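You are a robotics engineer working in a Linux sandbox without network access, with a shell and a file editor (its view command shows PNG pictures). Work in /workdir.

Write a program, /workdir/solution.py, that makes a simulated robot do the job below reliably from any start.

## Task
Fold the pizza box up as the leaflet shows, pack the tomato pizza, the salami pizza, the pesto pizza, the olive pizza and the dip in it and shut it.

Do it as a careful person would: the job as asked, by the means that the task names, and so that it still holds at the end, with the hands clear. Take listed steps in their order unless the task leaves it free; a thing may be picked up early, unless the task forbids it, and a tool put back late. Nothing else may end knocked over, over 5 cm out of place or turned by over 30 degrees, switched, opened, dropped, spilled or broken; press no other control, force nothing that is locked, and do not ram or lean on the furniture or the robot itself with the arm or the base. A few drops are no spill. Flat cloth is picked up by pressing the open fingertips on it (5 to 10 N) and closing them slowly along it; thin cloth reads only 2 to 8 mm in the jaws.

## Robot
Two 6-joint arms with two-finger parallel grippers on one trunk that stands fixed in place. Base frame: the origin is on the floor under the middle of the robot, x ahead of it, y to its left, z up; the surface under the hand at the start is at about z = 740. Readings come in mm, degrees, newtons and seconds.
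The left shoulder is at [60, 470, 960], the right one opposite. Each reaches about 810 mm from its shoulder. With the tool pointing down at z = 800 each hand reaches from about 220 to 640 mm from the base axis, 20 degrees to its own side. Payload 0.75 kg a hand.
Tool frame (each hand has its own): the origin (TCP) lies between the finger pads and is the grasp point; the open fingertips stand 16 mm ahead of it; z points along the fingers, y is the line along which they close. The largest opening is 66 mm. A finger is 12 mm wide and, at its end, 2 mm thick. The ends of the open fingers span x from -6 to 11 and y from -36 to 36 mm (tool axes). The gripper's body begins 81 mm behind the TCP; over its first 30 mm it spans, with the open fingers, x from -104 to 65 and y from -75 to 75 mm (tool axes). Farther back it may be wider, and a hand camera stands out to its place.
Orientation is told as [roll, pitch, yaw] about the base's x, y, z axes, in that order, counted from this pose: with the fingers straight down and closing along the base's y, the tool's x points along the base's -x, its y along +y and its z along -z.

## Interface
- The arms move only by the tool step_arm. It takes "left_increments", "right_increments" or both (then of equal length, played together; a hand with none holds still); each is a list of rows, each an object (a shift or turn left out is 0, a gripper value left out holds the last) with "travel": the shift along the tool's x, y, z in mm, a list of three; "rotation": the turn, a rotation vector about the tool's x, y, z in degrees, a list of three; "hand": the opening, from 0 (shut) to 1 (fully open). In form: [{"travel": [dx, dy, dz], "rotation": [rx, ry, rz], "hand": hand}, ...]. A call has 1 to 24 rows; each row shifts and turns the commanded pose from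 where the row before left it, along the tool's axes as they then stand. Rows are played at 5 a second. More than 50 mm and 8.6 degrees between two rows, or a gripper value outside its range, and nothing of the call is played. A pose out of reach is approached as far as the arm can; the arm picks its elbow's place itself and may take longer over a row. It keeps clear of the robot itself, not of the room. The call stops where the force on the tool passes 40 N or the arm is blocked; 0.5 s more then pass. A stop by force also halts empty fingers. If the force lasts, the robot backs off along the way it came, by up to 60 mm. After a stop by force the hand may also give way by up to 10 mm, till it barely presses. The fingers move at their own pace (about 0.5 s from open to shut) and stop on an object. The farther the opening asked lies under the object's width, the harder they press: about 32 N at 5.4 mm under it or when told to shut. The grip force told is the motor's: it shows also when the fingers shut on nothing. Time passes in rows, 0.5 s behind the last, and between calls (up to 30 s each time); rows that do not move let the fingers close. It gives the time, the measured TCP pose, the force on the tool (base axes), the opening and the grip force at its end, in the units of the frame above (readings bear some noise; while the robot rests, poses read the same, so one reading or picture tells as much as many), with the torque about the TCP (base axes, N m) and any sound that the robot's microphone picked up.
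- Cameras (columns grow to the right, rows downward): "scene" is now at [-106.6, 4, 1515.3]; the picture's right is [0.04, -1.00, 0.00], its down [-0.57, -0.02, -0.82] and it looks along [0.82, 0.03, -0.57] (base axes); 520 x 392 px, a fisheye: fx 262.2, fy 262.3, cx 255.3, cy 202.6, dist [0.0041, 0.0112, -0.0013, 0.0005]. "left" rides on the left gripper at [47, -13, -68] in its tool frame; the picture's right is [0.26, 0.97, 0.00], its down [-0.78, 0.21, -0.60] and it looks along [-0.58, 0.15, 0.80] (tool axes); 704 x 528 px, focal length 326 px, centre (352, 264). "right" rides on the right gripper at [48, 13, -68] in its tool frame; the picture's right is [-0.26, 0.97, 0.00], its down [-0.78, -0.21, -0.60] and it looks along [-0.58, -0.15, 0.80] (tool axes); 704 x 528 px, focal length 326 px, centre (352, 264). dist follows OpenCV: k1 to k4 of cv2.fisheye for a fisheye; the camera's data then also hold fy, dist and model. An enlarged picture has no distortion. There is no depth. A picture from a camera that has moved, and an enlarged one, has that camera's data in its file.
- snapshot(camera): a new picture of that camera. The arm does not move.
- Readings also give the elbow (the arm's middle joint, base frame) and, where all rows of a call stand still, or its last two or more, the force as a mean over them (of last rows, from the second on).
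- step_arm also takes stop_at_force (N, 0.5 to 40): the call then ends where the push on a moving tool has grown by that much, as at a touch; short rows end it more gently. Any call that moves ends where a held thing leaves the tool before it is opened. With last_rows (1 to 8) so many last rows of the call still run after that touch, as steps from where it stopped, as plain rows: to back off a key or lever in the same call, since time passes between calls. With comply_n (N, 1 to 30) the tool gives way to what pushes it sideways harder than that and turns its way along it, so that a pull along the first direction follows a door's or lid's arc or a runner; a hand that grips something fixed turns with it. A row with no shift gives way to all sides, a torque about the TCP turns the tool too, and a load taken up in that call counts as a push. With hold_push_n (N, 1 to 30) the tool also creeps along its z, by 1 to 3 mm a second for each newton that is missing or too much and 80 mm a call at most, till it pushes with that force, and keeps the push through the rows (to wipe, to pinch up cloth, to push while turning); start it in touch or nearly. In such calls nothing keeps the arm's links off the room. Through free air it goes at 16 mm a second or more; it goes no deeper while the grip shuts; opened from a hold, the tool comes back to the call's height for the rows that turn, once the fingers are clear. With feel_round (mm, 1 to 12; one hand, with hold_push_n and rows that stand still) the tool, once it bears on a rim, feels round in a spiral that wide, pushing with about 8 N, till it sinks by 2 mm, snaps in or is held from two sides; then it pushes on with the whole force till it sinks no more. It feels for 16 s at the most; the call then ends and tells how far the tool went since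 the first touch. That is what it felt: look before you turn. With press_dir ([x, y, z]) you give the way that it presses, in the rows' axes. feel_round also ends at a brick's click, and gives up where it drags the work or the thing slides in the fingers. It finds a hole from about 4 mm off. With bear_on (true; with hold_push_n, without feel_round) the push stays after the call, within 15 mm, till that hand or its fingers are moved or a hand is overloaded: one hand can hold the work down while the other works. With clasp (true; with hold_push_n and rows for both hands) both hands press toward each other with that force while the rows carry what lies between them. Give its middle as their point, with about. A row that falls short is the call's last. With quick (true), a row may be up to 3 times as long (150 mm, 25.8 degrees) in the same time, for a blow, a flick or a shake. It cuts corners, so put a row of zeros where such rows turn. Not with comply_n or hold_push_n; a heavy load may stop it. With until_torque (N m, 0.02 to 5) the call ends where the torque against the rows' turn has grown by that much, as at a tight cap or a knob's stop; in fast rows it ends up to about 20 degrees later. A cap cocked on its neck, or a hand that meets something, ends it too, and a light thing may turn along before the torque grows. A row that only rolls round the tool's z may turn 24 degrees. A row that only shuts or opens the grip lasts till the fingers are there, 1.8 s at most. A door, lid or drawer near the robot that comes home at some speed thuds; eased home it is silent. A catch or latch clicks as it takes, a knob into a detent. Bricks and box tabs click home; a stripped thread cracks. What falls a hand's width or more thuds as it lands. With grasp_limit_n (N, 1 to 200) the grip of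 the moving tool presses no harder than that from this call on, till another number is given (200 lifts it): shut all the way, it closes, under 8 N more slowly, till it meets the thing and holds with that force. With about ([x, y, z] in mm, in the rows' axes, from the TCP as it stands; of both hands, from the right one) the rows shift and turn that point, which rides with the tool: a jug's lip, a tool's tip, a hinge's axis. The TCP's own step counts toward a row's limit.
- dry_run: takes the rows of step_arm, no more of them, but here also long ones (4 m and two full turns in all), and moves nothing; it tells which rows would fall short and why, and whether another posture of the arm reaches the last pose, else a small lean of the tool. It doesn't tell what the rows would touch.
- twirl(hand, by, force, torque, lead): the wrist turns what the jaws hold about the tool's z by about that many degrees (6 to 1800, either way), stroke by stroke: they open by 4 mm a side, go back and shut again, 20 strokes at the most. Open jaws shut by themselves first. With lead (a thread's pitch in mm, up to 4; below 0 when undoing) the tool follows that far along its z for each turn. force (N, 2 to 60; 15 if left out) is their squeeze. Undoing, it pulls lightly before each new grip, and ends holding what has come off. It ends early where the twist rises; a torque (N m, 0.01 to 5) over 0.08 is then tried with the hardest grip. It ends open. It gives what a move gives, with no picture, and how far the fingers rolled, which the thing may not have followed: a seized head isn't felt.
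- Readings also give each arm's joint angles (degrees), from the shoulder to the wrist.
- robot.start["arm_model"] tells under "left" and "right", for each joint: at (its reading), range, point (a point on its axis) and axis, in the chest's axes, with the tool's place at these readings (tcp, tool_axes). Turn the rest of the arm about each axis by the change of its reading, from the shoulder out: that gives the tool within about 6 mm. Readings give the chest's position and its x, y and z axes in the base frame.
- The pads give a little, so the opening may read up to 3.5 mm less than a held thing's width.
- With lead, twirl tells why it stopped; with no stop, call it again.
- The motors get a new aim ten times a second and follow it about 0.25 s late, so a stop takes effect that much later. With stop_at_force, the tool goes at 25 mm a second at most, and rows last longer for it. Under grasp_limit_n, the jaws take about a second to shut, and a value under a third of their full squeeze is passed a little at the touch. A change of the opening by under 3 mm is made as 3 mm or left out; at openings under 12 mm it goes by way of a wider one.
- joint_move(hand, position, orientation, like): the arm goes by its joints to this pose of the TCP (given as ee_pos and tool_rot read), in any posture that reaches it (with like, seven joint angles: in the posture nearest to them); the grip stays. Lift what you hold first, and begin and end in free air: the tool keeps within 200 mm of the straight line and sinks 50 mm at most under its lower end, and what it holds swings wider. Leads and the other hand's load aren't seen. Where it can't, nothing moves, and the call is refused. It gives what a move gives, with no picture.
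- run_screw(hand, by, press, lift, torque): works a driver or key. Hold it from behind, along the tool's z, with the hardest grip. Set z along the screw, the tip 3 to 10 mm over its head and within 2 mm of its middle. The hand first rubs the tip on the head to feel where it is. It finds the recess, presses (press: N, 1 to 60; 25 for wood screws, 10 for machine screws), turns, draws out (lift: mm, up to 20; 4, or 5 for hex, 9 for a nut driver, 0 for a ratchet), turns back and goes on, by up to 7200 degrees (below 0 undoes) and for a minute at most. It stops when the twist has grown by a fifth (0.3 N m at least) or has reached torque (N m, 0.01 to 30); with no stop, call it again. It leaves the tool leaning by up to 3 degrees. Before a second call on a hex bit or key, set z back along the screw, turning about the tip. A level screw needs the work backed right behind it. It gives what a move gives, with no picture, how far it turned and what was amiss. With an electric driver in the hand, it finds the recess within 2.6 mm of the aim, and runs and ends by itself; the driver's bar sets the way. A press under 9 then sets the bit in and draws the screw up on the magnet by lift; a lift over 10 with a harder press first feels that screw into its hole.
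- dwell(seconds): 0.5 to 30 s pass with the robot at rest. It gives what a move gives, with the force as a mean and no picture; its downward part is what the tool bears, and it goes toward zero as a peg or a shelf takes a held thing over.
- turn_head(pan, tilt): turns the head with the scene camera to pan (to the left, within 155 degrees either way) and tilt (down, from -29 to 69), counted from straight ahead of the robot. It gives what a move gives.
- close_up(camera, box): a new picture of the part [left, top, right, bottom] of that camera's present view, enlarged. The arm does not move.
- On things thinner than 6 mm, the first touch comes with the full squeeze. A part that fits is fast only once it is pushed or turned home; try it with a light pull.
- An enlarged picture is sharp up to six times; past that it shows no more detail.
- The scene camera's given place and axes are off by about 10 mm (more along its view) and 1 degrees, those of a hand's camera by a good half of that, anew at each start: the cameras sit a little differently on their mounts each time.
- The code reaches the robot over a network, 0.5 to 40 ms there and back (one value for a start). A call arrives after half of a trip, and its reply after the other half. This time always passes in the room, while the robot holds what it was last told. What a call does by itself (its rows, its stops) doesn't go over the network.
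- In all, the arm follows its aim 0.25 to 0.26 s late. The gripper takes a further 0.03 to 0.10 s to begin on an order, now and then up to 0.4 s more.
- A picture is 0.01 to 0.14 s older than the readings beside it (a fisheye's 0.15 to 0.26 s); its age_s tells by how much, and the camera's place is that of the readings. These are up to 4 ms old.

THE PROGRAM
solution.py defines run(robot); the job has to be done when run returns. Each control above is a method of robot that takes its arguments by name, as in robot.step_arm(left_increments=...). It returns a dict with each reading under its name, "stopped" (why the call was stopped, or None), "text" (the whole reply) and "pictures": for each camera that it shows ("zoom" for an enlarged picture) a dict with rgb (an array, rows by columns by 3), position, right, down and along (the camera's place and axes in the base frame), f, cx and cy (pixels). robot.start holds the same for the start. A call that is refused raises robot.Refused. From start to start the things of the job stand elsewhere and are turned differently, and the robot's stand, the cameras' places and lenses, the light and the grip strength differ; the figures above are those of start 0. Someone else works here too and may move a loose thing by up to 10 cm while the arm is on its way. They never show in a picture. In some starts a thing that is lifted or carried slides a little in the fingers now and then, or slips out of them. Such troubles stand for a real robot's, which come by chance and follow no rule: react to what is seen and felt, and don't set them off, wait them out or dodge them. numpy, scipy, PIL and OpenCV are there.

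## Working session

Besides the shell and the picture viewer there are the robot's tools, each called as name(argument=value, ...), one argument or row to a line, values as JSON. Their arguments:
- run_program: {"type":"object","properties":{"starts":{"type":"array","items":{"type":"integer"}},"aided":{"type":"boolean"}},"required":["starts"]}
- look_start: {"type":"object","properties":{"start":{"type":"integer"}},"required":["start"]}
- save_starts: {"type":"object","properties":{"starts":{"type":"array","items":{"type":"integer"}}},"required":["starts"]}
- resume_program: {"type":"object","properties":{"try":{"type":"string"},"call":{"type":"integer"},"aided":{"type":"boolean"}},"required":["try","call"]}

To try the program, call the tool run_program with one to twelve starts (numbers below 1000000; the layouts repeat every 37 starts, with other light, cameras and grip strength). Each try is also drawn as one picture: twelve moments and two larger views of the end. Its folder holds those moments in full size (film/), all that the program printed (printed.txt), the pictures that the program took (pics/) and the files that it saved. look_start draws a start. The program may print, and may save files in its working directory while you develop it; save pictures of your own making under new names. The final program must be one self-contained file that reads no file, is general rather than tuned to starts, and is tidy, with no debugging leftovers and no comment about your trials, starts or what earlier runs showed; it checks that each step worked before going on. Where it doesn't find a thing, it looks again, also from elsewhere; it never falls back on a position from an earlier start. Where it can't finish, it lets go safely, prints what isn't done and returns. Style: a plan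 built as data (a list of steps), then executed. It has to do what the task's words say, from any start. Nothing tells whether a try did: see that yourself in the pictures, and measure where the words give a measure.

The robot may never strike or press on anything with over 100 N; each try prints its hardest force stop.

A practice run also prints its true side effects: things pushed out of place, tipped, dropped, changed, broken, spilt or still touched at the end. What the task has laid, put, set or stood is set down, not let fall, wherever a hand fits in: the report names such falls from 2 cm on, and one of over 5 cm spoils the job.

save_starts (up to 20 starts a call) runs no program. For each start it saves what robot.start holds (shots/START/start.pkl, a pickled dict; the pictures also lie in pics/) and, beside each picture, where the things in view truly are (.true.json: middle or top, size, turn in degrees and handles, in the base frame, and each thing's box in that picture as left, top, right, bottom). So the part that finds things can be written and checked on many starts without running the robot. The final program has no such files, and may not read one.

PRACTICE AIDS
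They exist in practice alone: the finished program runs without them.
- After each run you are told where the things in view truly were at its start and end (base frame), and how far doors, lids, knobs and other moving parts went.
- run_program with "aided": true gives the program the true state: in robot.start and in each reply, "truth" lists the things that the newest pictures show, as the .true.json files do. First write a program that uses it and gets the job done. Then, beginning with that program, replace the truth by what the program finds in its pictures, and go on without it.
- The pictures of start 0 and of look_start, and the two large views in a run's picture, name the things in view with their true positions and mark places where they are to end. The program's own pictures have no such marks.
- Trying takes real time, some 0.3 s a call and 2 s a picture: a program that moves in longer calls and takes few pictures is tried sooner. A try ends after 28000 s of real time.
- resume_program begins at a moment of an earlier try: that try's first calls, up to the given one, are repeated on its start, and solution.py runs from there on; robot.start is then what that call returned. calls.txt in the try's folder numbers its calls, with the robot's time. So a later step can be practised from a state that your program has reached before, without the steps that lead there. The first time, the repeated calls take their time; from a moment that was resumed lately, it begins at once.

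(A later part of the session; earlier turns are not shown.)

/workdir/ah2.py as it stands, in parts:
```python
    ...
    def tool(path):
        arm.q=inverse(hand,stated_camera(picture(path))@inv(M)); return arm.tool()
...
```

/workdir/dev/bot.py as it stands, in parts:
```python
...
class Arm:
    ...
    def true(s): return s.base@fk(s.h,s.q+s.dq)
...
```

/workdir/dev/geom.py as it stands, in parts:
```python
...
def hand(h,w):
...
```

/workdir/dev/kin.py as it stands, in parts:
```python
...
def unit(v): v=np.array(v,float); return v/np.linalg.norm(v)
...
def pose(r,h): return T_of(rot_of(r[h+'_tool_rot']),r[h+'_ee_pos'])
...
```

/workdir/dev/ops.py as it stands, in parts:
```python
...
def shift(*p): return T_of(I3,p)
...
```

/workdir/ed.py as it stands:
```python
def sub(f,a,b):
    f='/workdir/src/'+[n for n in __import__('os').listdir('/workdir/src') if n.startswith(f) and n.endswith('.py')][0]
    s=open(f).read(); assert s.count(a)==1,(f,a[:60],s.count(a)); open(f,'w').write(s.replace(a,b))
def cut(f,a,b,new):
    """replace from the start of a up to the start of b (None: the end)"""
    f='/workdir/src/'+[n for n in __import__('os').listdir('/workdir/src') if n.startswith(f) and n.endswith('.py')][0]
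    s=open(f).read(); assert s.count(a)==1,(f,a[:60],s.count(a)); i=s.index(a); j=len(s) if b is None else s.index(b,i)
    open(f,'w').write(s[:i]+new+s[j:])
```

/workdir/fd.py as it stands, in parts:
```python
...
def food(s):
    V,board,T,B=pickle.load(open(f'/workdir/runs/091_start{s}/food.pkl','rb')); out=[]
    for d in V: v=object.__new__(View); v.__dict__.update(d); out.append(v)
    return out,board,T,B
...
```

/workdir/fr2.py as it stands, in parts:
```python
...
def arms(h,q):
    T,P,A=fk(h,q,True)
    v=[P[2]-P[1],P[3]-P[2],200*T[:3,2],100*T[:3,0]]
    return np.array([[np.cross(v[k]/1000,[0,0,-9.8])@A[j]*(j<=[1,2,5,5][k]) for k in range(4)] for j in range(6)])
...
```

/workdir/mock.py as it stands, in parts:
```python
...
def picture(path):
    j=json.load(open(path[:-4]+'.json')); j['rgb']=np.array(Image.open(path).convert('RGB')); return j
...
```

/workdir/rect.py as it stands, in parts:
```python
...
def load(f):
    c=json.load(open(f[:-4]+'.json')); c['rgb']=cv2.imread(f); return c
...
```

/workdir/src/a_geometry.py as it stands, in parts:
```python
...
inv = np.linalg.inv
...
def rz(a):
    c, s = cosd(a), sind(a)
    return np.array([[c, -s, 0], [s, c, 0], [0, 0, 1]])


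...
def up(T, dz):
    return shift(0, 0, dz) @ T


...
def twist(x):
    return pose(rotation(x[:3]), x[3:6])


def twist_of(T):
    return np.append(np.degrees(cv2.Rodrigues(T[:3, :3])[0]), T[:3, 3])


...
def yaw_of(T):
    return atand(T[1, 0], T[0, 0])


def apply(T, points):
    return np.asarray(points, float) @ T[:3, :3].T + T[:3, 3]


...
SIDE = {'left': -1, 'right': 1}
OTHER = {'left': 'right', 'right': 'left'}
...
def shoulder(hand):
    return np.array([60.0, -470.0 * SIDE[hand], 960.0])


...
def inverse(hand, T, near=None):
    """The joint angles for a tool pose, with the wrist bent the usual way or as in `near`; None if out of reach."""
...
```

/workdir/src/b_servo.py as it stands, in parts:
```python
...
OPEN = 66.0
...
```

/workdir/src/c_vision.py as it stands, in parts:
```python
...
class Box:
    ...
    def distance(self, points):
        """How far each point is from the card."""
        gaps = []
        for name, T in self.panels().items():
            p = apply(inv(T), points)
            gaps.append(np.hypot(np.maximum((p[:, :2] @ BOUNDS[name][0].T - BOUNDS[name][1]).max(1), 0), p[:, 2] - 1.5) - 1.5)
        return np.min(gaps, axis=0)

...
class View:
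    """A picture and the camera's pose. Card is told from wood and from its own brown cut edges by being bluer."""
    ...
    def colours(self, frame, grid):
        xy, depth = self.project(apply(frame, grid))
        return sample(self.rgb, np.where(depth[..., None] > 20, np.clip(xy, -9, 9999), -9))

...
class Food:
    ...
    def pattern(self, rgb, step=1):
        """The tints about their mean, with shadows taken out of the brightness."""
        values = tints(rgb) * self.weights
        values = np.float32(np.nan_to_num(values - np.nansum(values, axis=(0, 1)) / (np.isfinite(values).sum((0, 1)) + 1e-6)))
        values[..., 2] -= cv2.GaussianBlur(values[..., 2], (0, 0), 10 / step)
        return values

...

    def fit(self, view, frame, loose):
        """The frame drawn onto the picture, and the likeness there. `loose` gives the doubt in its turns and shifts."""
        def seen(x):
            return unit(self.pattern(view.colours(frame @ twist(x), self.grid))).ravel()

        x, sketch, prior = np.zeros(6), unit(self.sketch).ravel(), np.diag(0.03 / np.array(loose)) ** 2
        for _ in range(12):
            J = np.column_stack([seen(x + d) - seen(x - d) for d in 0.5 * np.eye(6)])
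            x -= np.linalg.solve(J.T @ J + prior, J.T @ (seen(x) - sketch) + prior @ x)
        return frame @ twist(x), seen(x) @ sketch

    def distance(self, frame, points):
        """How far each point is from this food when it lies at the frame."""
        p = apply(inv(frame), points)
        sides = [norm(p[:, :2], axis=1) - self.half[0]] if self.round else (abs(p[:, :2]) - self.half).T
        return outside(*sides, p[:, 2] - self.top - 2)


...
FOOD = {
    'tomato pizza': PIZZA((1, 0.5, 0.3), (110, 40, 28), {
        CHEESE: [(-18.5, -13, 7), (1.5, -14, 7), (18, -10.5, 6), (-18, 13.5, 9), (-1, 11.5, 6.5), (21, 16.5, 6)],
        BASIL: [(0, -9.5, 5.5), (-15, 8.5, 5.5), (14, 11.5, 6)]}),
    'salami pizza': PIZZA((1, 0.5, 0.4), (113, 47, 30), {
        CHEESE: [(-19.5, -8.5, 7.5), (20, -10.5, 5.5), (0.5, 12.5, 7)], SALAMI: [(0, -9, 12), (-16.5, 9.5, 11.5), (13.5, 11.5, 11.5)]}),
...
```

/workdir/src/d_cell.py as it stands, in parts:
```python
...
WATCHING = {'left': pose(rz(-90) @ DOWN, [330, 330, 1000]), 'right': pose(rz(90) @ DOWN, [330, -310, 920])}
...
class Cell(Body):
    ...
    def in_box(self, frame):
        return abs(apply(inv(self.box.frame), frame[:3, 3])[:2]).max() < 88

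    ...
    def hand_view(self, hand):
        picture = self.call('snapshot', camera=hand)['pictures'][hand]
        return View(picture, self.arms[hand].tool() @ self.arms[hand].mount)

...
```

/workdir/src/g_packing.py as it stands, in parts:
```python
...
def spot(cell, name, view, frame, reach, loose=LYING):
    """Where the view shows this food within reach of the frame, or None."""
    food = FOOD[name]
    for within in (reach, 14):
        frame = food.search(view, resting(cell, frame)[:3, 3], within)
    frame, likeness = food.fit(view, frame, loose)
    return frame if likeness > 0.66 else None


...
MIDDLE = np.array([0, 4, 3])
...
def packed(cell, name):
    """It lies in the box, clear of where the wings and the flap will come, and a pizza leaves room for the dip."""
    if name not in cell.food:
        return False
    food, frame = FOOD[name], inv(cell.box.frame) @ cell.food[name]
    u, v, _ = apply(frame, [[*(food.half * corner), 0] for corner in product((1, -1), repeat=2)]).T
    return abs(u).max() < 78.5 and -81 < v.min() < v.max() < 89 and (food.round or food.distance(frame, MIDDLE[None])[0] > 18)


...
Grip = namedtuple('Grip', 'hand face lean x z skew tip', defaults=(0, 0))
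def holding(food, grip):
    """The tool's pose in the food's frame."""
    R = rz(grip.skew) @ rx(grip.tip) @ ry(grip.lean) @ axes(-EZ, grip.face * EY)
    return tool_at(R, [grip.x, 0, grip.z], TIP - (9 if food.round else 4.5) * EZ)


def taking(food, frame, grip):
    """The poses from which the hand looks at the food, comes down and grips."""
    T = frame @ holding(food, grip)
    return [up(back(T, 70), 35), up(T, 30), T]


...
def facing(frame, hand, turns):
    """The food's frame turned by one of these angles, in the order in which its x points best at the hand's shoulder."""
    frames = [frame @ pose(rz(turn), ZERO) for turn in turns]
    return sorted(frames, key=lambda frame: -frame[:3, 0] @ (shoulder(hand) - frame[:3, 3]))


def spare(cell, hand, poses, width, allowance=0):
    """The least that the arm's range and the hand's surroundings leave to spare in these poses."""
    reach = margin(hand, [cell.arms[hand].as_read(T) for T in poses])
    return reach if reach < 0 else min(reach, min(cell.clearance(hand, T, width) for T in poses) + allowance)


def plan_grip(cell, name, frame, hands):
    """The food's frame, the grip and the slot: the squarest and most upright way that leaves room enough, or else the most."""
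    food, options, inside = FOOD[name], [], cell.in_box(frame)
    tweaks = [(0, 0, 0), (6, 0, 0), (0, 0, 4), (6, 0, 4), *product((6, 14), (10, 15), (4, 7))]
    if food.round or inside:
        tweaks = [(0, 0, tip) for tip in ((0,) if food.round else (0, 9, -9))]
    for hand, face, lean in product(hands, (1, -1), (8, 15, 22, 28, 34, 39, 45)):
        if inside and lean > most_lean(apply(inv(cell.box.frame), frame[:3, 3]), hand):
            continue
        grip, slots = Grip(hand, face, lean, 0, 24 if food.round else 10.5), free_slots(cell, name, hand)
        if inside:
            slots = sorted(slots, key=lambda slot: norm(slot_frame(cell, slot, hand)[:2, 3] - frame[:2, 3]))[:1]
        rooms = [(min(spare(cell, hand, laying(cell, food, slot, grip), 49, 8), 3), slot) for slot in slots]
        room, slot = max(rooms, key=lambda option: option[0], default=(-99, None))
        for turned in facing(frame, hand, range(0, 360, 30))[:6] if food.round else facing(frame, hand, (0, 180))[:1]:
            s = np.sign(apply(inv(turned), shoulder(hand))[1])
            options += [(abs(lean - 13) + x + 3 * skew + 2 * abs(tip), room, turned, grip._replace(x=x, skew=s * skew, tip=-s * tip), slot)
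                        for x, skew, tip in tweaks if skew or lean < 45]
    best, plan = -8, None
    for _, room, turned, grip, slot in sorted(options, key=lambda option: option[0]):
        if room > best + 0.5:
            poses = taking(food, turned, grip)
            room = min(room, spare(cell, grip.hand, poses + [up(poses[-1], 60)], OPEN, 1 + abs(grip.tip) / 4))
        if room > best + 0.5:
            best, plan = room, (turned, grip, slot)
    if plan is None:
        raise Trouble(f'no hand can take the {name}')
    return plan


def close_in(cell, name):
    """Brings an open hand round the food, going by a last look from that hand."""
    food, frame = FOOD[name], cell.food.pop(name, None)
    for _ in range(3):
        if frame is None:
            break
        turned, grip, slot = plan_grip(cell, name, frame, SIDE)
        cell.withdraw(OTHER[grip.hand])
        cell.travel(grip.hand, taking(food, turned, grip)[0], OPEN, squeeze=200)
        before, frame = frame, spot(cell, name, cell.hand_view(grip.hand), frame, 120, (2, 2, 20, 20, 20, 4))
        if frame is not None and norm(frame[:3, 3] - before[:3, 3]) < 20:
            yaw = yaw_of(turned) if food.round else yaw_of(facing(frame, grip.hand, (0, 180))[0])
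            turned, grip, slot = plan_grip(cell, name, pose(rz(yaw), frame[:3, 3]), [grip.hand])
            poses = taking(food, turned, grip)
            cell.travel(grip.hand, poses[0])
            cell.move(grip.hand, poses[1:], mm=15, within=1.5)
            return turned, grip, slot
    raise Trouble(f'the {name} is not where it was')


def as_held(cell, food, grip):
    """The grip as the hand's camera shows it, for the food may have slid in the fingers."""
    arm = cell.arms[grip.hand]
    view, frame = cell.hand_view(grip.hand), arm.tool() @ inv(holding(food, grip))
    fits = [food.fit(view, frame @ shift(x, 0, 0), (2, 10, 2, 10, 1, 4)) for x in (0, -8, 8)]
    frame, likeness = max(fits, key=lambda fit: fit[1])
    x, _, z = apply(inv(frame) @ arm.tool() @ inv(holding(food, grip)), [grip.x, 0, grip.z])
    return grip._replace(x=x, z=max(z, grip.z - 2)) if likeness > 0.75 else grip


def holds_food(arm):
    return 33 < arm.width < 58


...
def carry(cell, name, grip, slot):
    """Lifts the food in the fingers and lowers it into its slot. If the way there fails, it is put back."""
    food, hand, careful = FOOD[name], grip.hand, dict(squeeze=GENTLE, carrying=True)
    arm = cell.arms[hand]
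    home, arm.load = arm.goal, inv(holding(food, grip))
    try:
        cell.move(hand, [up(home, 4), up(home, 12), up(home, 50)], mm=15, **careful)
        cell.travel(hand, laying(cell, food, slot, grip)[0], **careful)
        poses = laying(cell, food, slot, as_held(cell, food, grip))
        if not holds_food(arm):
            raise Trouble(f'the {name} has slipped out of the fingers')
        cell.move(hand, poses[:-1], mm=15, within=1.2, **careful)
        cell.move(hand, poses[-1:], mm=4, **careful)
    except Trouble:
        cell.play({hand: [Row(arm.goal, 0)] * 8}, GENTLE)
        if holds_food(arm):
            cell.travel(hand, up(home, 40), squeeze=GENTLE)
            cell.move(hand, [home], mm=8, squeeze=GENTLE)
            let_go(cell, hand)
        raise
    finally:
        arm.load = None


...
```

```bash
cd /workdir; cat > ah3.py <<'EOF'
from ah import *
C=pickle.load(open('ah.pkl','rb'))
for k in C:
    c=load(f"{k['d']}/ck_{k['ck']}.pkl"); name=k['name']; food=FOOD[name]; hand=k['hand']
    frame=c.food.pop(name); c.arms[OTHER[hand]].q=inverse(OTHER[hand],WATCHING[OTHER[hand]])
    v0=View(picture(k['before']),k['tool0']@k['mount'])
    f=spot(c,name,v0,frame,120,(2,2,20,20,20,4))
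    yaw=yaw_of(facing(f,hand,(0,180))[0])
    turned,grip,slot=plan_grip(c,name,pose(rz(yaw),f[:3,3]),[hand]); grip=grip._replace(tip=0)
    k['grip']=tuple(grip); k['slot']=slot
    view=View(picture(k['path']),k['tool']@k['mount']); F=k['tool']@inv(holding(food,grip))
    res=[]
    for x in (0,-8,8):
        G,l=food.fit(view,F@shift(x,0,0),(2,10,2,10,1,4)); t=twist_of(inv(F)@G); res.append(f'{l:.2f}:x{t[3]:5.1f} z{t[5]:4.1f} p{t[1]:3.0f}')
    print(k['d'][-11:],name[:3],hand[0],f'f{grip.face:2d} l{grip.lean} x{grip.x}',' | '.join(res),flush=True)
pickle.dump(C,open('ah.pkl','wb'))
EOF
python3 ah3.py > /tmp/ah3.txt; sort -k2,2 -k4,5 /tmp/ah3.txt | cut -c1-130
```

```text
110_start39 dip r f 1 l15 x0 0.80:x  2.1 z-2.2 p -3 | 0.76:x  4.9 z 2.2 p-17 | 0.76:x -4.0 z 1.1 p 15
110_start53 dip r f 1 l15 x0 0.79:x -0.5 z 1.0 p  1 | 0.75:x  2.5 z 2.0 p-13 | 0.73:x -3.0 z 2.1 p 13
112_start40 dip r f 1 l15 x0 0.79:x  1.6 z-0.3 p -3 | 0.74:x  4.4 z 2.7 p-16 | 0.73:x -2.5 z 0.8 p 13
112_start41 dip r f 1 l15 x0 0.81:x -2.0 z-0.4 p  4 | 0.77:x  4.2 z-0.1 p-15 | 0.78:x -5.8 z 3.1 p 16
112_start42 dip r f 1 l15 x0 0.79:x  0.0 z-1.2 p  1 | 0.71:x  1.7 z 2.4 p-11 | 0.72:x -1.3 z-2.3 p 10
112_start43 dip r f 1 l15 x0 0.79:x  3.2 z-0.2 p -5 | 0.73:x  3.6 z 3.1 p-14 | 0.76:x -2.4 z 2.4 p 13
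112_start44 dip r f 1 l15 x0 0.81:x  0.9 z-1.2 p  0 | 0.75:x  4.8 z 2.5 p-16 | 0.76:x -3.8 z 1.5 p 15
112_start47 dip r f 1 l15 x0 0.78:x -1.2 z 2.6 p  2 | 0.75:x  3.6 z 4.4 p-16 | 0.66:x -3.0 z 1.7 p 16
112_start49 dip l f 1 l15 x0 0.83:x -0.6 z-3.8 p  2 | 0.79:x  1.7 z-1.8 p -8 | 0.81:x -5.4 z 0.1 p 16
112_start56 dip r f 1 l15 x0 0.80:x  0.8 z-2.3 p -1 | 0.77:x  5.7 z-0.1 p-18 | 0.76:x -5.0 z 2.3 p 15
113_start38 dip r f 1 l15 x0 0.79:x  2.8 z-1.9 p -4 | 0.70:x  0.9 z-0.3 p -9 | 0.76:x -0.7 z 0.9 p  8
113_start45 dip r f 1 l15 x0 0.79:x  0.0 z-1.8 p  0 | 0.74:x  2.9 z 1.1 p-12 | 0.73:x -3.2 z-1.3 p 13
113_start46 dip r f 1 l15 x0 0.84:x  1.2 z-2.5 p -2 | 0.80:x  5.0 z-1.9 p-16 | 0.81:x -5.6 z 4.2 p 13
113_start48 dip l f 1 l15 x0 0.83:x -2.2 z 0.7 p  1 | 0.82:x  0.6 z 1.2 p -9 | 0.77:x -4.8 z 2.0 p 16
113_start50 dip r f 1 l15 x0 0.79:x -0.2 z-1.1 p  2 | 0.72:x  2.5 z 0.4 p-12 | 0.75:x -4.1 z 1.9 p 15
113_start51 dip r f 1 l15 x0 0.76:x -3.4 z 1.1 p  6 | 0.73:x  2.7 z 0.1 p-13 | 0.74:x -5.6 z 3.2 p 14
113_start52 dip r f 1 l15 x0 0.79:x -1.8 z 1.3 p  3 | 0.76:x  2.9 z 2.3 p-13 | 0.71:x -4.7 z 3.0 p 15
113_start54 dip r f 1 l15 x0 0.80:x -1.4 z 0.5 p  2 | 0.72:x -1.4 z 1.6 p -5 | 0.76:x -2.7 z 1.3 p 10
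113_start55 dip r f 1 l15 x0 0.78:x -2.9 z 0.5 p  5 | 0.76:x -0.2 z 0.7 p -7 | 0.71:x -4.2 z 1.7 p 14
110_start39 oli r f 1 l15 x0 0.79:x  1.9 z-6.3 p -5 | 0.72:x  1.1 z-3.6 p -6 | 0.60:x  1.1 z-8.0 p  8
110_start53 oli r f 1 l15 x0 0.67:x  3.7 z-4.2 p -4 | 0.46:x  0.1 z-3.4 p -5 | 0.62:x  3.6 z-2.9 p  1
112_start40 oli r f 1 l15 x0 0.77:x  3.0 z-5.6 p -5 | 0.41:x -0.7 z 1.3 p -5 | 0.60:x  1.3 z-5.2 p  3
112_start41 oli r f 1 l15 x0 0.80:x  4.0 z-6.9 p -6 | 0.61:x  1.8 z-2.2 p -8 | 0.74:x  1.7 z-4.9 p  2
112_start42 oli r f 1 l15 x0 0.84:x  1.8 z-5.4 p -3 | 0.55:x -0.3 z-1.7 p -3 | 0.77:x  0.7 z-6.2 p  3
112_start43 oli r f 1 l15 x0 0.77:x  1.0 z-5.6 p -4 | 0.77:x  0.4 z-5.5 p -3 | 0.42:x  1.8 z-3.1 p  6
112_start44 oli r f 1 l28 x6 0.75:x -1.7 z-2.9 p  3 | 0.72:x -1.3 z-3.2 p  0 | 0.37:x  4.1 z 0.1 p -5
112_start47 oli r f 1 l28 x0 0.70:x -1.8 z-2.8 p  2 | 0.70:x -2.0 z-2.6 p  2 | 0.26:x  4.9 z 0.9 p -4
112_start49 oli l f 1 l22 x0 0.74:x  1.8 z-3.9 p -0 | 0.43:x  2.0 z-5.9 p-14 | 0.74:x  1.7 z-2.9 p  0
112_start56 oli r f 1 l15 x0 0.69:x  4.9 z-7.8 p -6 | 0.33:x  1.0 z 0.2 p-11 | 0.59:x  2.4 z-6.0 p  2
113_start45 oli r f 1 l15 x0 0.82:x -0.5 z-5.6 p -0 | 0.77:x -0.8 z-3.8 p -2 | 0.29:x  1.4 z-4.2 p  9
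113_start48 oli l f 1 l39 x6 0.70:x -0.2 z-1.9 p  5 | 0.08:x -4.5 z-3.7 p -7 | 0.66:x  0.7 z-4.1 p  6
113_start50 oli r f 1 l34 x0 0.72:x  0.3 z-6.2 p -4 | 0.50:x -3.7 z-0.2 p  5 | 0.22:x  4.0 z 0.9 p  1
113_start51 oli r f 1 l39 x0 0.70:x -0.2 z-2.0 p -3 | 0.66:x -1.3 z-2.1 p -1 | 0.39:x  3.4 z 3.0 p -4
113_start52 oli r f 1 l22 x0 0.73:x  1.4 z-3.7 p  0 | 0.44:x -0.9 z-1.4 p -3 | 0.70:x  2.7 z-3.2 p -3
113_start54 oli r f 1 l15 x0 0.77:x  3.8 z-3.8 p -3 | -0.10:x -7.9 z 0.7 p  1 | 0.75:x  4.2 z-3.1 p -3
113_start38 oli r f-1 l15 x0 0.78:x -8.4 z-3.4 p  3 | 0.78:x -8.5 z-3.5 p  2 | -0.11:x  8.1 z 0.0 p -1
113_start46 oli r f-1 l15 x0 0.79:x -9.9 z-3.2 p  4 | 0.79:x-10.0 z-3.1 p  4 | -0.11:x  8.5 z-0.3 p -3
113_start55 oli r f-1 l15 x0 0.81:x -4.7 z-1.0 p  3 | 0.80:x -4.1 z-0.8 p  2 | 0.10:x  5.7 z-1.1 p -7
110_start39 pes r f 1 l28 x6 0.81:x -1.7 z-6.6 p  1 | 0.68:x -4.1 z-9.0 p -1 | 0.26:x  6.3 z-11.7 p  2
110_start53 pes l f 1 l34 x0 0.56:x  0.7 z-1.4 p -1 | 0.13:x -7.5 z-6.8 p -3 | 0.34:x  4.5 z-3.1 p -1
112_start40 pes r f 1 l22 x0 0.79:x  0.4 z-4.2 p -2 | 0.60:x -3.0 z-9.3 p -2 | 0.39:x  6.7 z-10.8 p  4
112_start41 pes l f 1 l28 x0 0.55:x -1.7 z-2.5 p  0 | 0.43:x -3.1 z-3.4 p -7 | 0.04:x 14.6 z-6.6 p-11
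112_start42 pes r f 1 l34 x0 0.83:x -0.4 z-4.3 p  2 | 0.22:x -7.5 z-5.5 p -2 | 0.73:x  1.3 z-4.7 p  4
112_start43 pes l f 1 l34 x0 0.54:x -1.5 z-2.8 p  1 | 0.35:x -4.4 z-3.6 p -4 | 0.03:x 13.1 z-5.8 p -8
112_start44 pes l f 1 l15 x0 0.51:x  3.4 z-3.9 p -7 | 0.19:x -4.4 z-8.9 p -1 | 0.21:x  8.0 z-2.0 p-13
112_start47 pes l f 1 l15 x0 0.48:x  1.0 z-7.0 p -4 | 0.34:x -2.0 z-4.6 p -7 | 0.13:x 16.2 z-9.5 p -5
112_start49 pes r f 1 l39 x0 0.48:x -3.5 z-9.1 p  4 | 0.17:x -6.3 z-2.7 p -2 | -0.08:x  9.5 z-3.9 p -2
112_start56 pes r f 1 l22 x6 0.82:x  1.4 z-5.0 p -2 | 0.36:x -3.9 z-9.0 p -3 | 0.57:x  4.3 z-6.8 p  2
113_start38 pes r f 1 l22 x0 0.74:x  2.6 z-7.6 p -3 | -0.05:x -8.6 z-3.2 p  0 | 0.50:x  3.2 z-1.4 p  1
113_start45 pes r f 1 l28 x6 0.80:x  4.3 z-4.6 p  0 | 0.39:x-13.0 z-4.6 p  1 | 0.82:x  4.9 z-3.2 p  1
113_start46 pes r f 1 l15 x0 0.80:x  5.0 z-8.4 p -7 | 0.30:x -0.9 z-10.5 p -7 | 0.61:x  5.9 z-5.4 p -5
113_start48 pes r f 1 l15 x0 0.49:x  1.4 z-3.6 p -3 | 0.26:x -2.1 z-5.3 p-11 | 0.03:x  9.9 z-3.5 p -9
113_start50 pes l f 1 l28 x6 0.55:x -3.4 z-0.7 p  0 | 0.54:x -3.8 z-0.0 p -3 | 0.18:x 14.9 z-6.1 p -9
113_start51 pes l f 1 l39 x6 0.51:x -3.8 z-9.7 p  5 | 0.15:x -8.5 z-7.7 p  2 | -0.07:x 11.5 z-6.5 p -7
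113_start52 pes l f 1 l22 x0 0.55:x -0.3 z-4.3 p -2 | 0.42:x -1.3 z-5.4 p-11 | 0.08:x 18.0 z-7.8 p-18
113_start54 pes r f 1 l15 x0 0.78:x  4.4 z-2.9 p -4 | 0.11:x-10.5 z-4.5 p  5 | 0.77:x  4.3 z-2.8 p -1
113_start55 pes r f 1 l15 x0 0.81:x  2.5 z-2.9 p -2 | 0.10:x -7.9 z-5.6 p  2 | 0.76:x  3.0 z-3.7 p  1
113_start37 pes r f-1 l28 x6 0.78:x-20.0 z-5.2 p  4 | 0.78:x-21.3 z-5.7 p  4 | 0.47:x -4.0 z-7.6 p  7
110_start39 sal l f 1 l15 x0 -0.24:x -2.7 z 1.3 p  2 | 0.31:x-13.6 z-3.5 p  5 | -0.17:x 13.0 z-0.3 p -6
110_start53 sal l f 1 l15 x0 -0.24:x -2.8 z 1.9 p  2 | 0.34:x-14.3 z-2.1 p  8 | -0.20:x 13.2 z-0.4 p-10
112_start40 sal l f 1 l22 x0 -0.26:x -1.0 z 0.7 p  0 | 0.12:x-12.9 z-1.3 p  4 | 0.19:x 15.6 z-4.6 p -2
112_start41 sal l f 1 l15 x0 -0.24:x -2.6 z 1.5 p  3 | 0.33:x-13.8 z-2.9 p  6 | -0.20:x 12.4 z-0.1 p -7
112_start42 sal l f 1 l28 x6 -0.22:x -2.0 z 0.2 p  3 | 0.27:x-13.7 z-2.6 p  2 | -0.24:x  9.2 z 1.2 p  1
112_start43 sal l f 1 l15 x0 -0.26:x -2.2 z 0.9 p  1 | 0.29:x-13.8 z-2.4 p  4 | 0.04:x 15.3 z-2.5 p -4
112_start44 sal l f 1 l15 x0 -0.22:x -2.2 z-0.7 p  1 | 0.37:x-12.9 z-5.2 p  5 | -0.27:x 12.2 z-0.5 p -9
112_start47 sal l f 1 l15 x0 -0.22:x -1.9 z 0.7 p  1 | 0.29:x-13.0 z-3.2 p  5 | -0.28:x  9.3 z 2.3 p -5
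112_start49 sal r f 1 l15 x0 -0.21:x -0.5 z 1.2 p  0 | 0.35:x-14.5 z-3.4 p  3 | 0.00:x 11.7 z-4.1 p  5
112_start56 sal l f 1 l22 x0 -0.29:x -1.4 z 1.5 p  0 | 0.07:x-12.8 z-0.2 p  4 | 0.39:x 19.2 z-9.3 p -2
113_start37 sal l f 1 l22 x6 -0.20:x -2.3 z-0.4 p  2 | 0.39:x-14.8 z-8.8 p  3 | -0.27:x  9.1 z 3.8 p -2
113_start38 sal r f 1 l22 x0 0.68:x  3.9 z-5.9 p -3 | 0.10:x -5.4 z-0.4 p -1 | 0.66:x  4.0 z-4.6 p -1
113_start45 sal l f 1 l28 x0 -0.20:x -1.3 z-0.1 p -1 | 0.35:x-14.4 z-4.0 p  5 | -0.30:x  8.1 z 1.2 p -1
113_start46 sal r f 1 l22 x0 0.83:x  3.2 z-6.2 p -5 | 0.68:x -0.1 z-3.3 p -6 | 0.80:x  3.2 z-3.2 p -6
113_start48 sal r f 1 l15 x0 -0.25:x  0.6 z 3.2 p -5 | 0.30:x-15.9 z-1.9 p  7 | 0.20:x 14.7 z-6.5 p  6
113_start50 sal l f 1 l22 x6 -0.26:x -0.6 z 1.5 p -2 | 0.22:x-15.4 z-3.7 p  8 | 0.39:x 19.9 z-11.3 p -6
113_start51 sal l f 1 l15 x6 -0.24:x -2.2 z 1.3 p  2 | 0.36:x-14.5 z-5.1 p  6 | -0.16:x 12.9 z 1.3 p -9
113_start52 sal l f 1 l15 x0 -0.25:x -2.8 z 2.1 p  2 | 0.36:x-14.2 z-4.5 p  6 | -0.17:x 12.8 z 0.4 p -7
113_start54 sal r f 1 l28 x0 0.71:x  3.2 z-3.1 p -1 | 0.09:x -5.5 z 0.6 p -0 | 0.72:x  3.8 z-3.9 p  1
113_start55 sal r f 1 l15 x0 0.76:x  0.7 z-3.6 p  1 | 0.47:x -3.3 z-2.0 p -1 | 0.74:x  2.0 z-0.2 p -1
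110_start39 tom l f 1 l15 x0 0.44:x  4.1 z-5.1 p -8 | 0.13:x -8.8 z-5.0 p  4 | 0.22:x  7.7 z-5.4 p  3
110_start53 tom l f 1 l15 x0 0.44:x  6.6 z-5.9 p -8 | 0.42:x-13.0 z-3.7 p  9 | 0.39:x  6.3 z-3.2 p  1
112_start40 tom l f 1 l15 x0 0.44:x  3.8 z-4.4 p -6 | 0.19:x -9.4 z-5.0 p  0 | 0.30:x  6.1 z-3.6 p  3
112_start41 tom l f 1 l15 x0 0.45:x  3.9 z-3.5 p -7 | 0.18:x -9.1 z-4.5 p -0 | 0.28:x  6.4 z-3.7 p  3
112_start42 tom l f 1 l15 x0 0.44:x  3.1 z-3.3 p -6 | 0.13:x -8.3 z-4.6 p  1 | 0.22:x  7.3 z-4.4 p  3
112_start43 tom l f 1 l15 x0 0.45:x  3.9 z-4.0 p -7 | 0.16:x -7.4 z-5.3 p -3 | 0.31:x  6.1 z-3.5 p  4
112_start44 tom l f 1 l15 x0 0.44:x  6.1 z-6.1 p-11 | 0.22:x -9.9 z-6.2 p  5 | 0.29:x  8.7 z-7.0 p -1
112_start47 tom l f 1 l15 x0 0.45:x  3.3 z-3.7 p -5 | 0.15:x-10.1 z-3.1 p  4 | 0.24:x  6.9 z-3.9 p  3
112_start49 tom r f 1 l15 x0 0.41:x  5.7 z-4.8 p -8 | 0.35:x-12.8 z-4.7 p  8 | 0.32:x  7.0 z-4.9 p  2
112_start56 tom l f 1 l15 x0 0.43:x  2.8 z-4.1 p -6 | 0.30:x -1.6 z-7.8 p -7 | 0.16:x 10.7 z-7.0 p  0
113_start37 tom l f 1 l15 x0 0.46:x  4.5 z-4.7 p -9 | 0.19:x -8.9 z-8.0 p  1 | 0.33:x  6.2 z-5.5 p  4
113_start38 tom l f 1 l39 x0 0.45:x  1.8 z-4.6 p -2 | 0.42:x-16.0 z-7.6 p  6 | 0.43:x  4.0 z-4.3 p  3
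113_start45 tom l f 1 l28 x6 0.45:x  2.6 z-3.5 p -3 | 0.44:x-14.3 z-4.6 p  6 | 0.42:x  5.0 z-3.0 p  1
113_start46 tom l f 1 l34 x0 0.45:x  2.4 z-3.0 p -1 | 0.46:x-15.8 z-6.0 p  8 | 0.43:x  5.0 z-3.1 p  1
113_start50 tom l f 1 l15 x0 0.45:x  3.8 z-3.0 p -9 | 0.19:x -2.2 z-9.9 p-14 | 0.31:x  6.0 z-3.6 p  3
113_start51 tom l f 1 l15 x0 0.45:x  8.2 z-8.7 p-11 | 0.45:x-11.1 z-9.5 p  2 | 0.41:x  7.9 z-7.5 p -2
113_start52 tom l f 1 l15 x0 0.46:x  4.7 z-4.7 p-10 | 0.15:x -8.2 z-6.4 p  1 | 0.28:x  7.1 z-5.4 p  3
113_start54 tom l f 1 l15 x0 0.43:x  4.3 z-4.4 p -6 | 0.25:x -9.6 z-5.5 p  2 | 0.35:x  6.8 z-3.9 p  1
113_start55 tom l f 1 l15 x0 0.45:x  3.7 z-4.4 p -7 | 0.15:x -8.8 z-4.9 p -1 | 0.25:x  6.5 z-5.2 p  4
113_start48 tom r f-1 l15 x0 0.45:x -2.6 z-1.3 p  2 | 0.39:x -8.9 z-5.0 p -2 | 0.41:x  5.3 z-7.0 p -6
```

```bash
cd /workdir; cat > t37.py <<'EOF'
from ah import *
import g_packing as G
c=load('runs/113_start38/ck_1067.pkl')
print({k:(apply(inv(c.box.frame),f[:3,3]).round(1),round(yaw_of(f)-yaw_of(c.box.frame))) for k,f in c.food.items()},[packed(c,k) for k in FOOD])
name='olive pizza'; food=FOOD[name]; c.food.pop(name)
for hand,v in (('right',45),('left',-40),('left',45),('right',-40)):
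  for w in (66,60,57):
    out=[]
    for u in (-30,-36,-42,-46,-50):
        frame=c.box.frame@pose(rz(-90*SIDE[hand]),[u,v,3]); best=[]
        for face,lean,tip in product((1,-1),(8,15),(0,9,-9)):
            g=Grip(hand,face,lean,0,10.5,0,tip); P=taking(food,frame,g)
            cc=c.food; c.food={'dip':shift(900,0,0)}
            best.append((round(spare(c,hand,P+[up(P[-1],60),up(P[-1],44)],w,1+abs(tip)/4),1),face,lean,tip)); c.food=cc
        out.append(max(best))
    print(hand,v,w,out)
EOF
python3 t37.py; python3 - <<'EOF'
import json
for t in json.load(open('/workdir/shots/0/pics/000_scene.true.json'))['things']:
    if 'pizza' in t['name'] and 'box' not in t['name'] or t['name']=='dip': print(t)
EOF
```

```text
{'tomato pizza': (array([43.2, 53.5,  3. ]), -90), 'salami pizza': (array([-43. , -45.2,   3. ]), -90), 'pesto pizza': (array([ 44.1, -45.2,   3. ]), -91), 'olive pizza': (array([-49.2,  44.5,   3. ]), -97), 'dip': (array([4.8, 1.7, 3. ]), -11)} [np.True_, np.True_, np.True_, np.False_, True]
right 45 66 [(np.float64(3.9), 1, 15, -9), (np.float64(2.8), -1, 8, -9), (np.float64(-1.2), -1, 8, -9), (np.float64(-4.6), 1, 8, -9), (np.float64(-3.4), 1, 15, 9)]
right 45 60 [(np.float64(4.4), 1, 15, -9), (np.float64(4.3), 1, 8, -9), (np.float64(0.3), -1, 8, -9), (np.float64(-2.1), -1, 8, -9), (np.float64(-4.1), 1, 8, 9)]
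right 45 57 [(np.float64(4.6), 1, 15, -9), (np.float64(4.6), 1, 15, -9), (np.float64(1.2), -1, 8, -9), (np.float64(-1.5), -1, 8, -9), (np.float64(-4.1), -1, 8, -9)]
left -40 66 [(np.float64(3.9), 1, 15, 9), (np.float64(2.8), -1, 8, 9), (np.float64(-1.2), -1, 8, 9), (np.float64(-4.6), 1, 8, 9), (np.float64(-3.4), 1, 15, -9)]
left -40 60 [(np.float64(4.4), 1, 15, 9), (np.float64(4.3), 1, 8, 9), (np.float64(0.3), -1, 8, 9), (np.float64(-2.1), -1, 8, 9), (np.float64(-4.1), 1, 8, -9)]
left -40 57 [(np.float64(4.6), 1, 15, 9), (np.float64(4.6), 1, 15, 9), (np.float64(1.2), -1, 8, 9), (np.float64(-1.5), -1, 8, 9), (np.float64(-4.1), -1, 8, 9)]
left 45 66 [(np.float64(3.9), 1, 15, 9), (np.float64(2.8), -1, 8, 9), (np.float64(-1.2), -1, 8, 9), (np.float64(-4.6), 1, 8, 9), (np.float64(-3.4), 1, 8, -9)]
left 45 60 [(np.float64(4.4), 1, 15, 9), (np.float64(4.3), 1, 8, 9), (np.float64(0.3), -1, 8, 9), (np.float64(-2.1), -1, 8, 9), (np.float64(-4.1), 1, 8, -9)]
left 45 57 [(np.float64(4.6), 1, 15, 9), (np.float64(4.6), 1, 15, 9), (np.float64(1.2), -1, 8, 9), (np.float64(-1.5), -1, 8, 9), (np.float64(-4.1), -1, 8, 9)]
right -40 66 [(np.float64(3.9), 1, 15, -9), (np.float64(2.8), -1, 8, -9), (np.float64(-1.2), -1, 8, -9), (np.float64(-4.6), 1, 8, -9), (np.float64(-3.4), 1, 15, 9)]
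right -40 60 [(np.float64(4.4), 1, 15, -9), (np.float64(4.3), 1, 8, -9), (np.float64(0.3), -1, 8, -9), (np.float64(-2.1), -1, 8, -9), (np.float64(-4.1), 1, 8, 9)]
right -40 57 [(np.float64(4.6), 1, 15, -9), (np.float64(4.6), 1, 15, -9), (np.float64(1.2), -1, 8, -9), (np.float64(-1.5), -1, 8, -9), (np.float64(-4.1), -1, 8, -9)]
{'name': 'tomato pizza', 'centre': [613.0, 162.0, 759.0], 'size': [64.0, 52.0, 19.0], 'yaw': -91.0, 'tilt': 0, 'foot_top_z': [750.0, 769.0], 'box': [218, 249, 235, 262]}
{'name': 'salami pizza', 'centre': [606.0, 64.0, 759.0], 'size': [64.0, 52.0, 19.0], 'yaw': -96.0, 'tilt': 0, 'foot_top_z': [750.0, 769.0], 'box': [241, 251, 259, 264]}
{'name': 'pesto pizza', 'centre': [599.0, -34.0, 759.0], 'size': [64.0, 52.0, 19.0], 'yaw': -92.0, 'tilt': 0, 'foot_top_z': [750.0, 769.0], 'box': [267, 253, 284, 265]}
{'name': 'olive pizza', 'centre': [592.0, -131.0, 759.0], 'size': [64.0, 52.0, 19.0], 'yaw': -97.0, 'tilt': 0, 'foot_top_z': [750.0, 769.0], 'box': [293, 254, 309, 267]}
{'name': 'dip', 'centre': [586.0, -222.0, 763.0], 'size': [46.0, 46.0, 27.0], 'yaw': -94.0, 'tilt': 0, 'foot_top_z': [750.0, 777.0], 'box': [321, 254, 330, 266]}
```

```bash
cd /workdir; cat > e11.py <<'EOF'
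from ed import *
sub('c','''    def fit(self, view, frame, loose):
        """The frame drawn onto the picture, and the likeness there. `loose` gives the doubt in its turns and shifts."""
        def seen(x):
            return unit(self.pattern(view.colours(frame @ twist(x), self.grid))).ravel()

        x, sketch, prior = np.zeros(6), unit(self.sketch).ravel(), np.diag(0.03 / np.array(loose)) ** 2
''','''    def looks(self, view, frame):
        """The pattern that the view shows where this food's top would be."""
        return self.pattern(view.colours(frame, self.grid))

    def fit(self, view, frame, loose, sketch):
        """The frame drawn onto the picture, and the likeness to the sketch there. `loose` gives the doubt in its turns and shifts."""
        def seen(x):
            return unit(self.looks(view, frame @ twist(x))).ravel()

        x, sketch, prior = np.zeros(6), unit(sketch).ravel(), np.diag(0.03 / np.array(loose)) ** 2
''')
sub('g','food.fit(view, frame, loose)','food.fit(view, frame, loose, food.sketch)')
cut('g','def as_held(cell','def holds_food','''def as_held(cell, food, grip, gripped):
    """The grip as the hand's camera shows it, for the food may have slid in the fingers since it looked as in `gripped`."""
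    arm = cell.arms[grip.hand]
    view, frame = cell.hand_view(grip.hand), arm.tool() @ arm.load
    fits = [food.fit(view, frame @ shift(x, 0, 0), (2, 10, 2, 10, 1, 4), gripped) for x in (0, -7, 7, -14, 14)]
    slid, likeness = max(fits, key=lambda fit: fit[1])
    x, _, z = apply(inv(slid) @ frame, [grip.x, 0, grip.z])
    return grip._replace(x=x, z=max(z, grip.z - 2)) if likeness > max(0.8, fits[0][1] - 0.01) else grip


''')
sub('g','''    home, arm.load = arm.goal, inv(holding(food, grip))
''','''    home, arm.load = arm.goal, inv(holding(food, grip))
    gripped = food.looks(cell.hand_view(hand), arm.tool() @ arm.load)
''')
sub('g','as_held(cell, food, grip))','as_held(cell, food, grip, gripped))')
sub('g',' if likeness > max(0.8, fits[0][1] - 0.01) else grip',' if likeness > 0.8 else grip')
sub('g','''    """It lies in the box, clear of where the wings and the flap will come, and a pizza leaves room for the dip."""''','''    """It lies in the box, clear of where the flap will come, and a pizza leaves room for the dip."""''')
sub('g','''    return abs(u).max() < 78.5 and -81 < v.min() < v.max() < 89 and (food.round or food.distance(frame, MIDDLE[None])[0] > 18)''',
'''    in_the_way = food.distance(frame, MIDDLE[None])[0] < 18 and not ('dip' in cell.food and cell.in_box(cell.food['dip']))
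    return abs(u).max() < 86 and -82 < v.min() < v.max() < 92 and not in_the_way''')
sub('g','''        tweaks = [(0, 0, tip) for tip in ((0,) if food.round else (0, 9, -9))]
''','''        tweaks = [(0, 0, tip) for tip in ((0,) if food.round else (0, 9))]
''')
sub('g','''            s = np.sign(apply(inv(turned), shoulder(hand))[1])
''','''            s = np.sign(apply(inv(turned), cell.box.frame[:3, 3] if inside else shoulder(hand))[1])
''')
sub('g','''    best, plan = -8, None
''','''    best, plan = -3.5 if inside else -8, None
''')
sub('g','''poses + [up(poses[-1], 60)], OPEN, 1 + abs(grip.tip) / 4))''','''poses + [up(poses[-1], dz) for dz in (44, 60)], jaws(cell, frame), 1 + abs(grip.tip) / 4))''')
sub('g','''def plan_grip(''','''def jaws(cell, frame):
    """How far the fingers are open as they come down round food that lies here."""
    return 61 if cell.in_box(frame) else OPEN


def plan_grip(''')
sub('g','''taking(food, turned, grip)[0], OPEN, squeeze=200)''','''taking(food, turned, grip)[0], jaws(cell, frame), squeeze=200)''')
EOF
python3 e11.py && cat > t38.py <<'EOF'
from ah import *
C=pickle.load(open('ah.pkl','rb'))
import itertools
# cross-start check: the same food, hand, face, lean and board order; template from one start, picture from another
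n=0
for a,b in itertools.permutations(C,2):
    ga,gb=Grip(*a['grip']),Grip(*b['grip'])
    if a['name']==b['name'] and ga[:3]==gb[:3] and (ga.x!=gb.x or (n%9==0)) and ('48' in a['d'][-2:])==('48' in b['d'][-2:]) and ('49' in a['d'][-2:])==('49' in b['d'][-2:]):
        food=FOOD[a['name']]
        va,vb=(View(picture(k['path']),k['tool']@k['mount']) for k in (a,b))
        sk=food.looks(va,a['tool']@inv(holding(food,ga))); F=b['tool']@inv(holding(food,ga))
        fits=[food.fit(vb,F@shift(x,0,0),(2,10,2,10,1,4),sk) for x in (0,-7,7,-14,14)]
        G,l=max(fits,key=lambda f:f[1]); x,_,z=apply(inv(G)@F,[ga.x,0,ga.z])
        print(a['d'][-2:],b['d'][-2:],a['name'][:3],ga[:3],f'from {ga.x} to {gb.x}: x{x:.1f} dz{z-ga.z:.1f} like',np.round([f[1] for f in fits],2).tolist())
    n+=a['name']==b['name'] and ga[:3]==gb[:3]
EOF
timeout 500 python3 t38.py | awk 'NR%2==0' | head -60; python3 - <<'EOF'
from ah import *
c=load('runs/113_start38/ck_1067.pkl'); print([packed(c,k) for k in FOOD])
f=c.food.pop('olive pizza')
for u in (-30,-40,-45,-49):
    try: print(u,plan_grip(c,'olive pizza',c.box.frame@pose(rz(-92),[u,35,3]),SIDE)[1:])
    except Trouble as t: print(u,t)
EOF
```

```text
39 50 tom ('left', 1, 15) from 0 to 0: x0.6 dz-3.2 like [0.99, 0.99, 0.99, 0.35, 0.34]
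39 51 sal ('left', 1, 15) from 0 to 6: x6.1 dz-0.4 like [0.95, 0.95, 0.38, 0.88, 0.04]
39 47 dip ('right', 1, 15) from 0 to 0: x1.1 dz-3.4 like [0.87, 0.82, 0.8, 0.35, 0.32]
53 37 tom ('left', 1, 15) from 0 to 0: x1.6 dz1.7 like [0.96, 0.96, 0.21, 0.24, 0.4]
53 51 sal ('left', 1, 15) from 0 to 6: x5.2 dz3.9 like [0.96, 0.96, 0.23, 0.9, -0.03]
53 44 dip ('right', 1, 15) from 0 to 0: x-1.3 dz1.2 like [0.88, 0.76, 0.86, 0.4, 0.49]
40 56 tom ('left', 1, 15) from 0 to 0: x1.3 dz1.9 like [0.98, 0.98, 0.2, 0.26, 0.37]
40 50 sal ('left', 1, 22) from 0 to 6: x6.3 dz1.9 like [0.97, 0.97, 0.26, 0.97, -0.06]
40 45 oli ('right', 1, 15) from 0 to 0: x1.9 dz-1.8 like [0.91, 0.91, 0.87, 0.15, 0.07]
41 39 tom ('left', 1, 15) from 0 to 0: x-0.1 dz2.7 like [0.99, 0.99, 0.73, 0.31, 0.37]
41 47 sal ('left', 1, 15) from 0 to 0: x-1.0 dz1.9 like [0.95, 0.94, 0.93, 0.08, 0.12]
41 50 pes ('left', 1, 28) from 0 to 6: x7.8 dz-1.2 like [0.89, 0.97, 0.26, 0.97, 0.23]
41 47 dip ('right', 1, 15) from 0 to 0: x0.7 dz-4.1 like [0.87, 0.84, 0.78, 0.34, 0.38]
42 37 tom ('left', 1, 15) from 0 to 0: x-0.6 dz-0.2 like [0.99, 0.99, 0.99, 0.35, 0.35]
42 40 oli ('right', 1, 15) from 0 to 0: x-0.7 dz1.3 like [0.92, 0.92, 0.91, 0.1, 0.17]
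42 51 dip ('right', 1, 15) from 0 to 0: x0.8 dz-0.7 like [0.8, 0.77, 0.74, 0.57, 0.35]
43 39 sal ('left', 1, 15) from 0 to 0: x-1.7 dz3.3 like [0.97, 0.95, 0.97, 0.17, 0.2]
43 53 oli ('right', 1, 15) from 0 to 0: x-1.4 dz-3.4 like [0.84, 0.65, 0.85, -0.12, 0.41]
43 50 dip ('right', 1, 15) from 0 to 0: x0.3 dz2.7 like [0.96, 0.91, 0.82, 0.48, 0.34]
44 55 tom ('left', 1, 15) from 0 to 0: x0.6 dz-0.3 like [0.97, 0.97, 0.86, 0.34, 0.39]
44 47 oli ('right', 1, 28) from 6 to 0: x0.9 dz-0.2 like [0.83, 0.16, 0.83, -0.01, 0.62]
47 53 tom ('left', 1, 15) from 0 to 0: x-1.4 dz-1.8 like [0.97, 0.18, 0.97, 0.35, 0.24]
47 51 sal ('left', 1, 15) from 0 to 6: x6.2 dz0.7 like [0.94, 0.94, 0.32, 0.9, 0.03]
47 43 dip ('right', 1, 15) from 0 to 0: x-1.8 dz3.4 like [0.84, 0.8, 0.82, 0.4, 0.42]
56 42 tom ('left', 1, 15) from 0 to 0: x-0.2 dz-2.2 like [0.97, 0.59, 0.96, 0.36, 0.32]
56 37 sal ('left', 1, 22) from 0 to 6: x1.9 dz4.5 like [0.97, 0.97, 0.9, 0.47, 0.11]
56 40 pes ('right', 1, 22) from 6 to 0: x0.7 dz-0.5 like [0.95, 0.31, 0.95, 0.39, 0.32]
56 41 oli ('right', 1, 15) from 0 to 0: x2.6 dz-4.2 like [0.8, 0.84, 0.84, 0.09, 0.01]
56 52 dip ('right', 1, 15) from 0 to 0: x0.0 dz-3.6 like [0.82, 0.79, 0.83, 0.37, 0.45]
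37 40 sal ('left', 1, 22) from 6 to 0: x2.7 dz-1.8 like [0.97, 0.55, 0.97, 0.11, 0.62]
38 56 pes ('right', 1, 22) from 0 to 6: x7.2 dz-4.3 like [0.89, 0.89, 0.55, 0.88, 0.55]
38 50 dip ('right', 1, 15) from 0 to 0: x0.4 dz1.5 like [0.83, 0.75, 0.69, 0.45, 0.42]
45 40 oli ('right', 1, 15) from 0 to 0: x-2.1 dz2.0 like [0.93, 0.92, 0.93, 0.05, 0.27]
45 51 dip ('right', 1, 15) from 0 to 0: x2.8 dz-1.9 like [0.8, 0.82, 0.78, 0.56, 0.38]
46 56 dip ('right', 1, 15) from 0 to 0: x-0.6 dz0.4 like [0.79, 0.66, 0.76, 0.4, 0.5]
50 55 tom ('left', 1, 15) from 0 to 0: x-0.9 dz4.0 like [0.99, 0.99, 0.91, 0.34, 0.38]
50 56 sal ('left', 1, 22) from 6 to 0: x1.4 dz-3.3 like [0.95, 0.32, 0.96, 0.08, 0.91]
50 42 dip ('right', 1, 15) from 0 to 0: x0.5 dz-0.9 like [0.79, 0.64, 0.73, 0.4, 0.5]
51 44 tom ('left', 1, 15) from 0 to 0: x2.5 dz-1.3 like [0.98, 0.98, 0.22, 0.24, 0.4]
51 53 sal ('left', 1, 15) from 6 to 0: x1.5 dz-3.7 like [0.96, 0.28, 0.96, 0.01, 0.94]
51 43 sal ('left', 1, 15) from 6 to 0: x1.5 dz-2.6 like [0.98, 0.36, 0.98, 0.02, 0.91]
51 47 sal ('left', 1, 15) from 6 to 0: x-0.2 dz-0.9 like [0.94, 0.22, 0.94, 0.0, 0.9]
51 41 dip ('right', 1, 15) from 0 to 0: x-0.1 dz0.6 like [0.93, 0.82, 0.88, 0.49, 0.41]
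52 43 tom ('left', 1, 15) from 0 to 0: x0.5 dz-2.2 like [0.99, 0.98, 0.98, 0.33, 0.35]
52 51 sal ('left', 1, 15) from 0 to 6: x5.5 dz1.9 like [0.97, 0.97, 0.34, 0.93, 0.01]
52 46 dip ('right', 1, 15) from 0 to 0: x-0.8 dz3.2 like [0.78, 0.74, 0.69, 0.5, 0.42]
54 55 tom ('left', 1, 15) from 0 to 0: x0.0 dz4.3 like [0.99, 0.99, 0.66, 0.3, 0.41]
54 44 dip ('right', 1, 15) from 0 to 0: x-0.8 dz1.6 like [0.82, 0.78, 0.74, 0.33, 0.56]
55 56 tom ('left', 1, 15) from 0 to 0: x1.2 dz0.5 like [0.97, 0.97, 0.29, 0.29, 0.36]
55 52 dip ('right', 1, 15) from 0 to 0: x-0.0 dz-1.6 like [0.78, 0.75, 0.75, 0.4, 0.57]
[True, True, True, True, True]
-30 (Grip(hand='left', face=1, lean=8, x=0, z=10.5, skew=np.float64(-0.0), tip=np.float64(9.0)), (-46, 51))
-40 (Grip(hand='left', face=1, lean=8, x=0, z=10.5, skew=np.float64(-0.0), tip=np.float64(9.0)), (-46, 51))
-45 (Grip(hand='left', face=1, lean=8, x=0, z=10.5, skew=np.float64(-0.0), tip=np.float64(9.0)), (-46, 51))
-49 no hand can take the olive pizza
```

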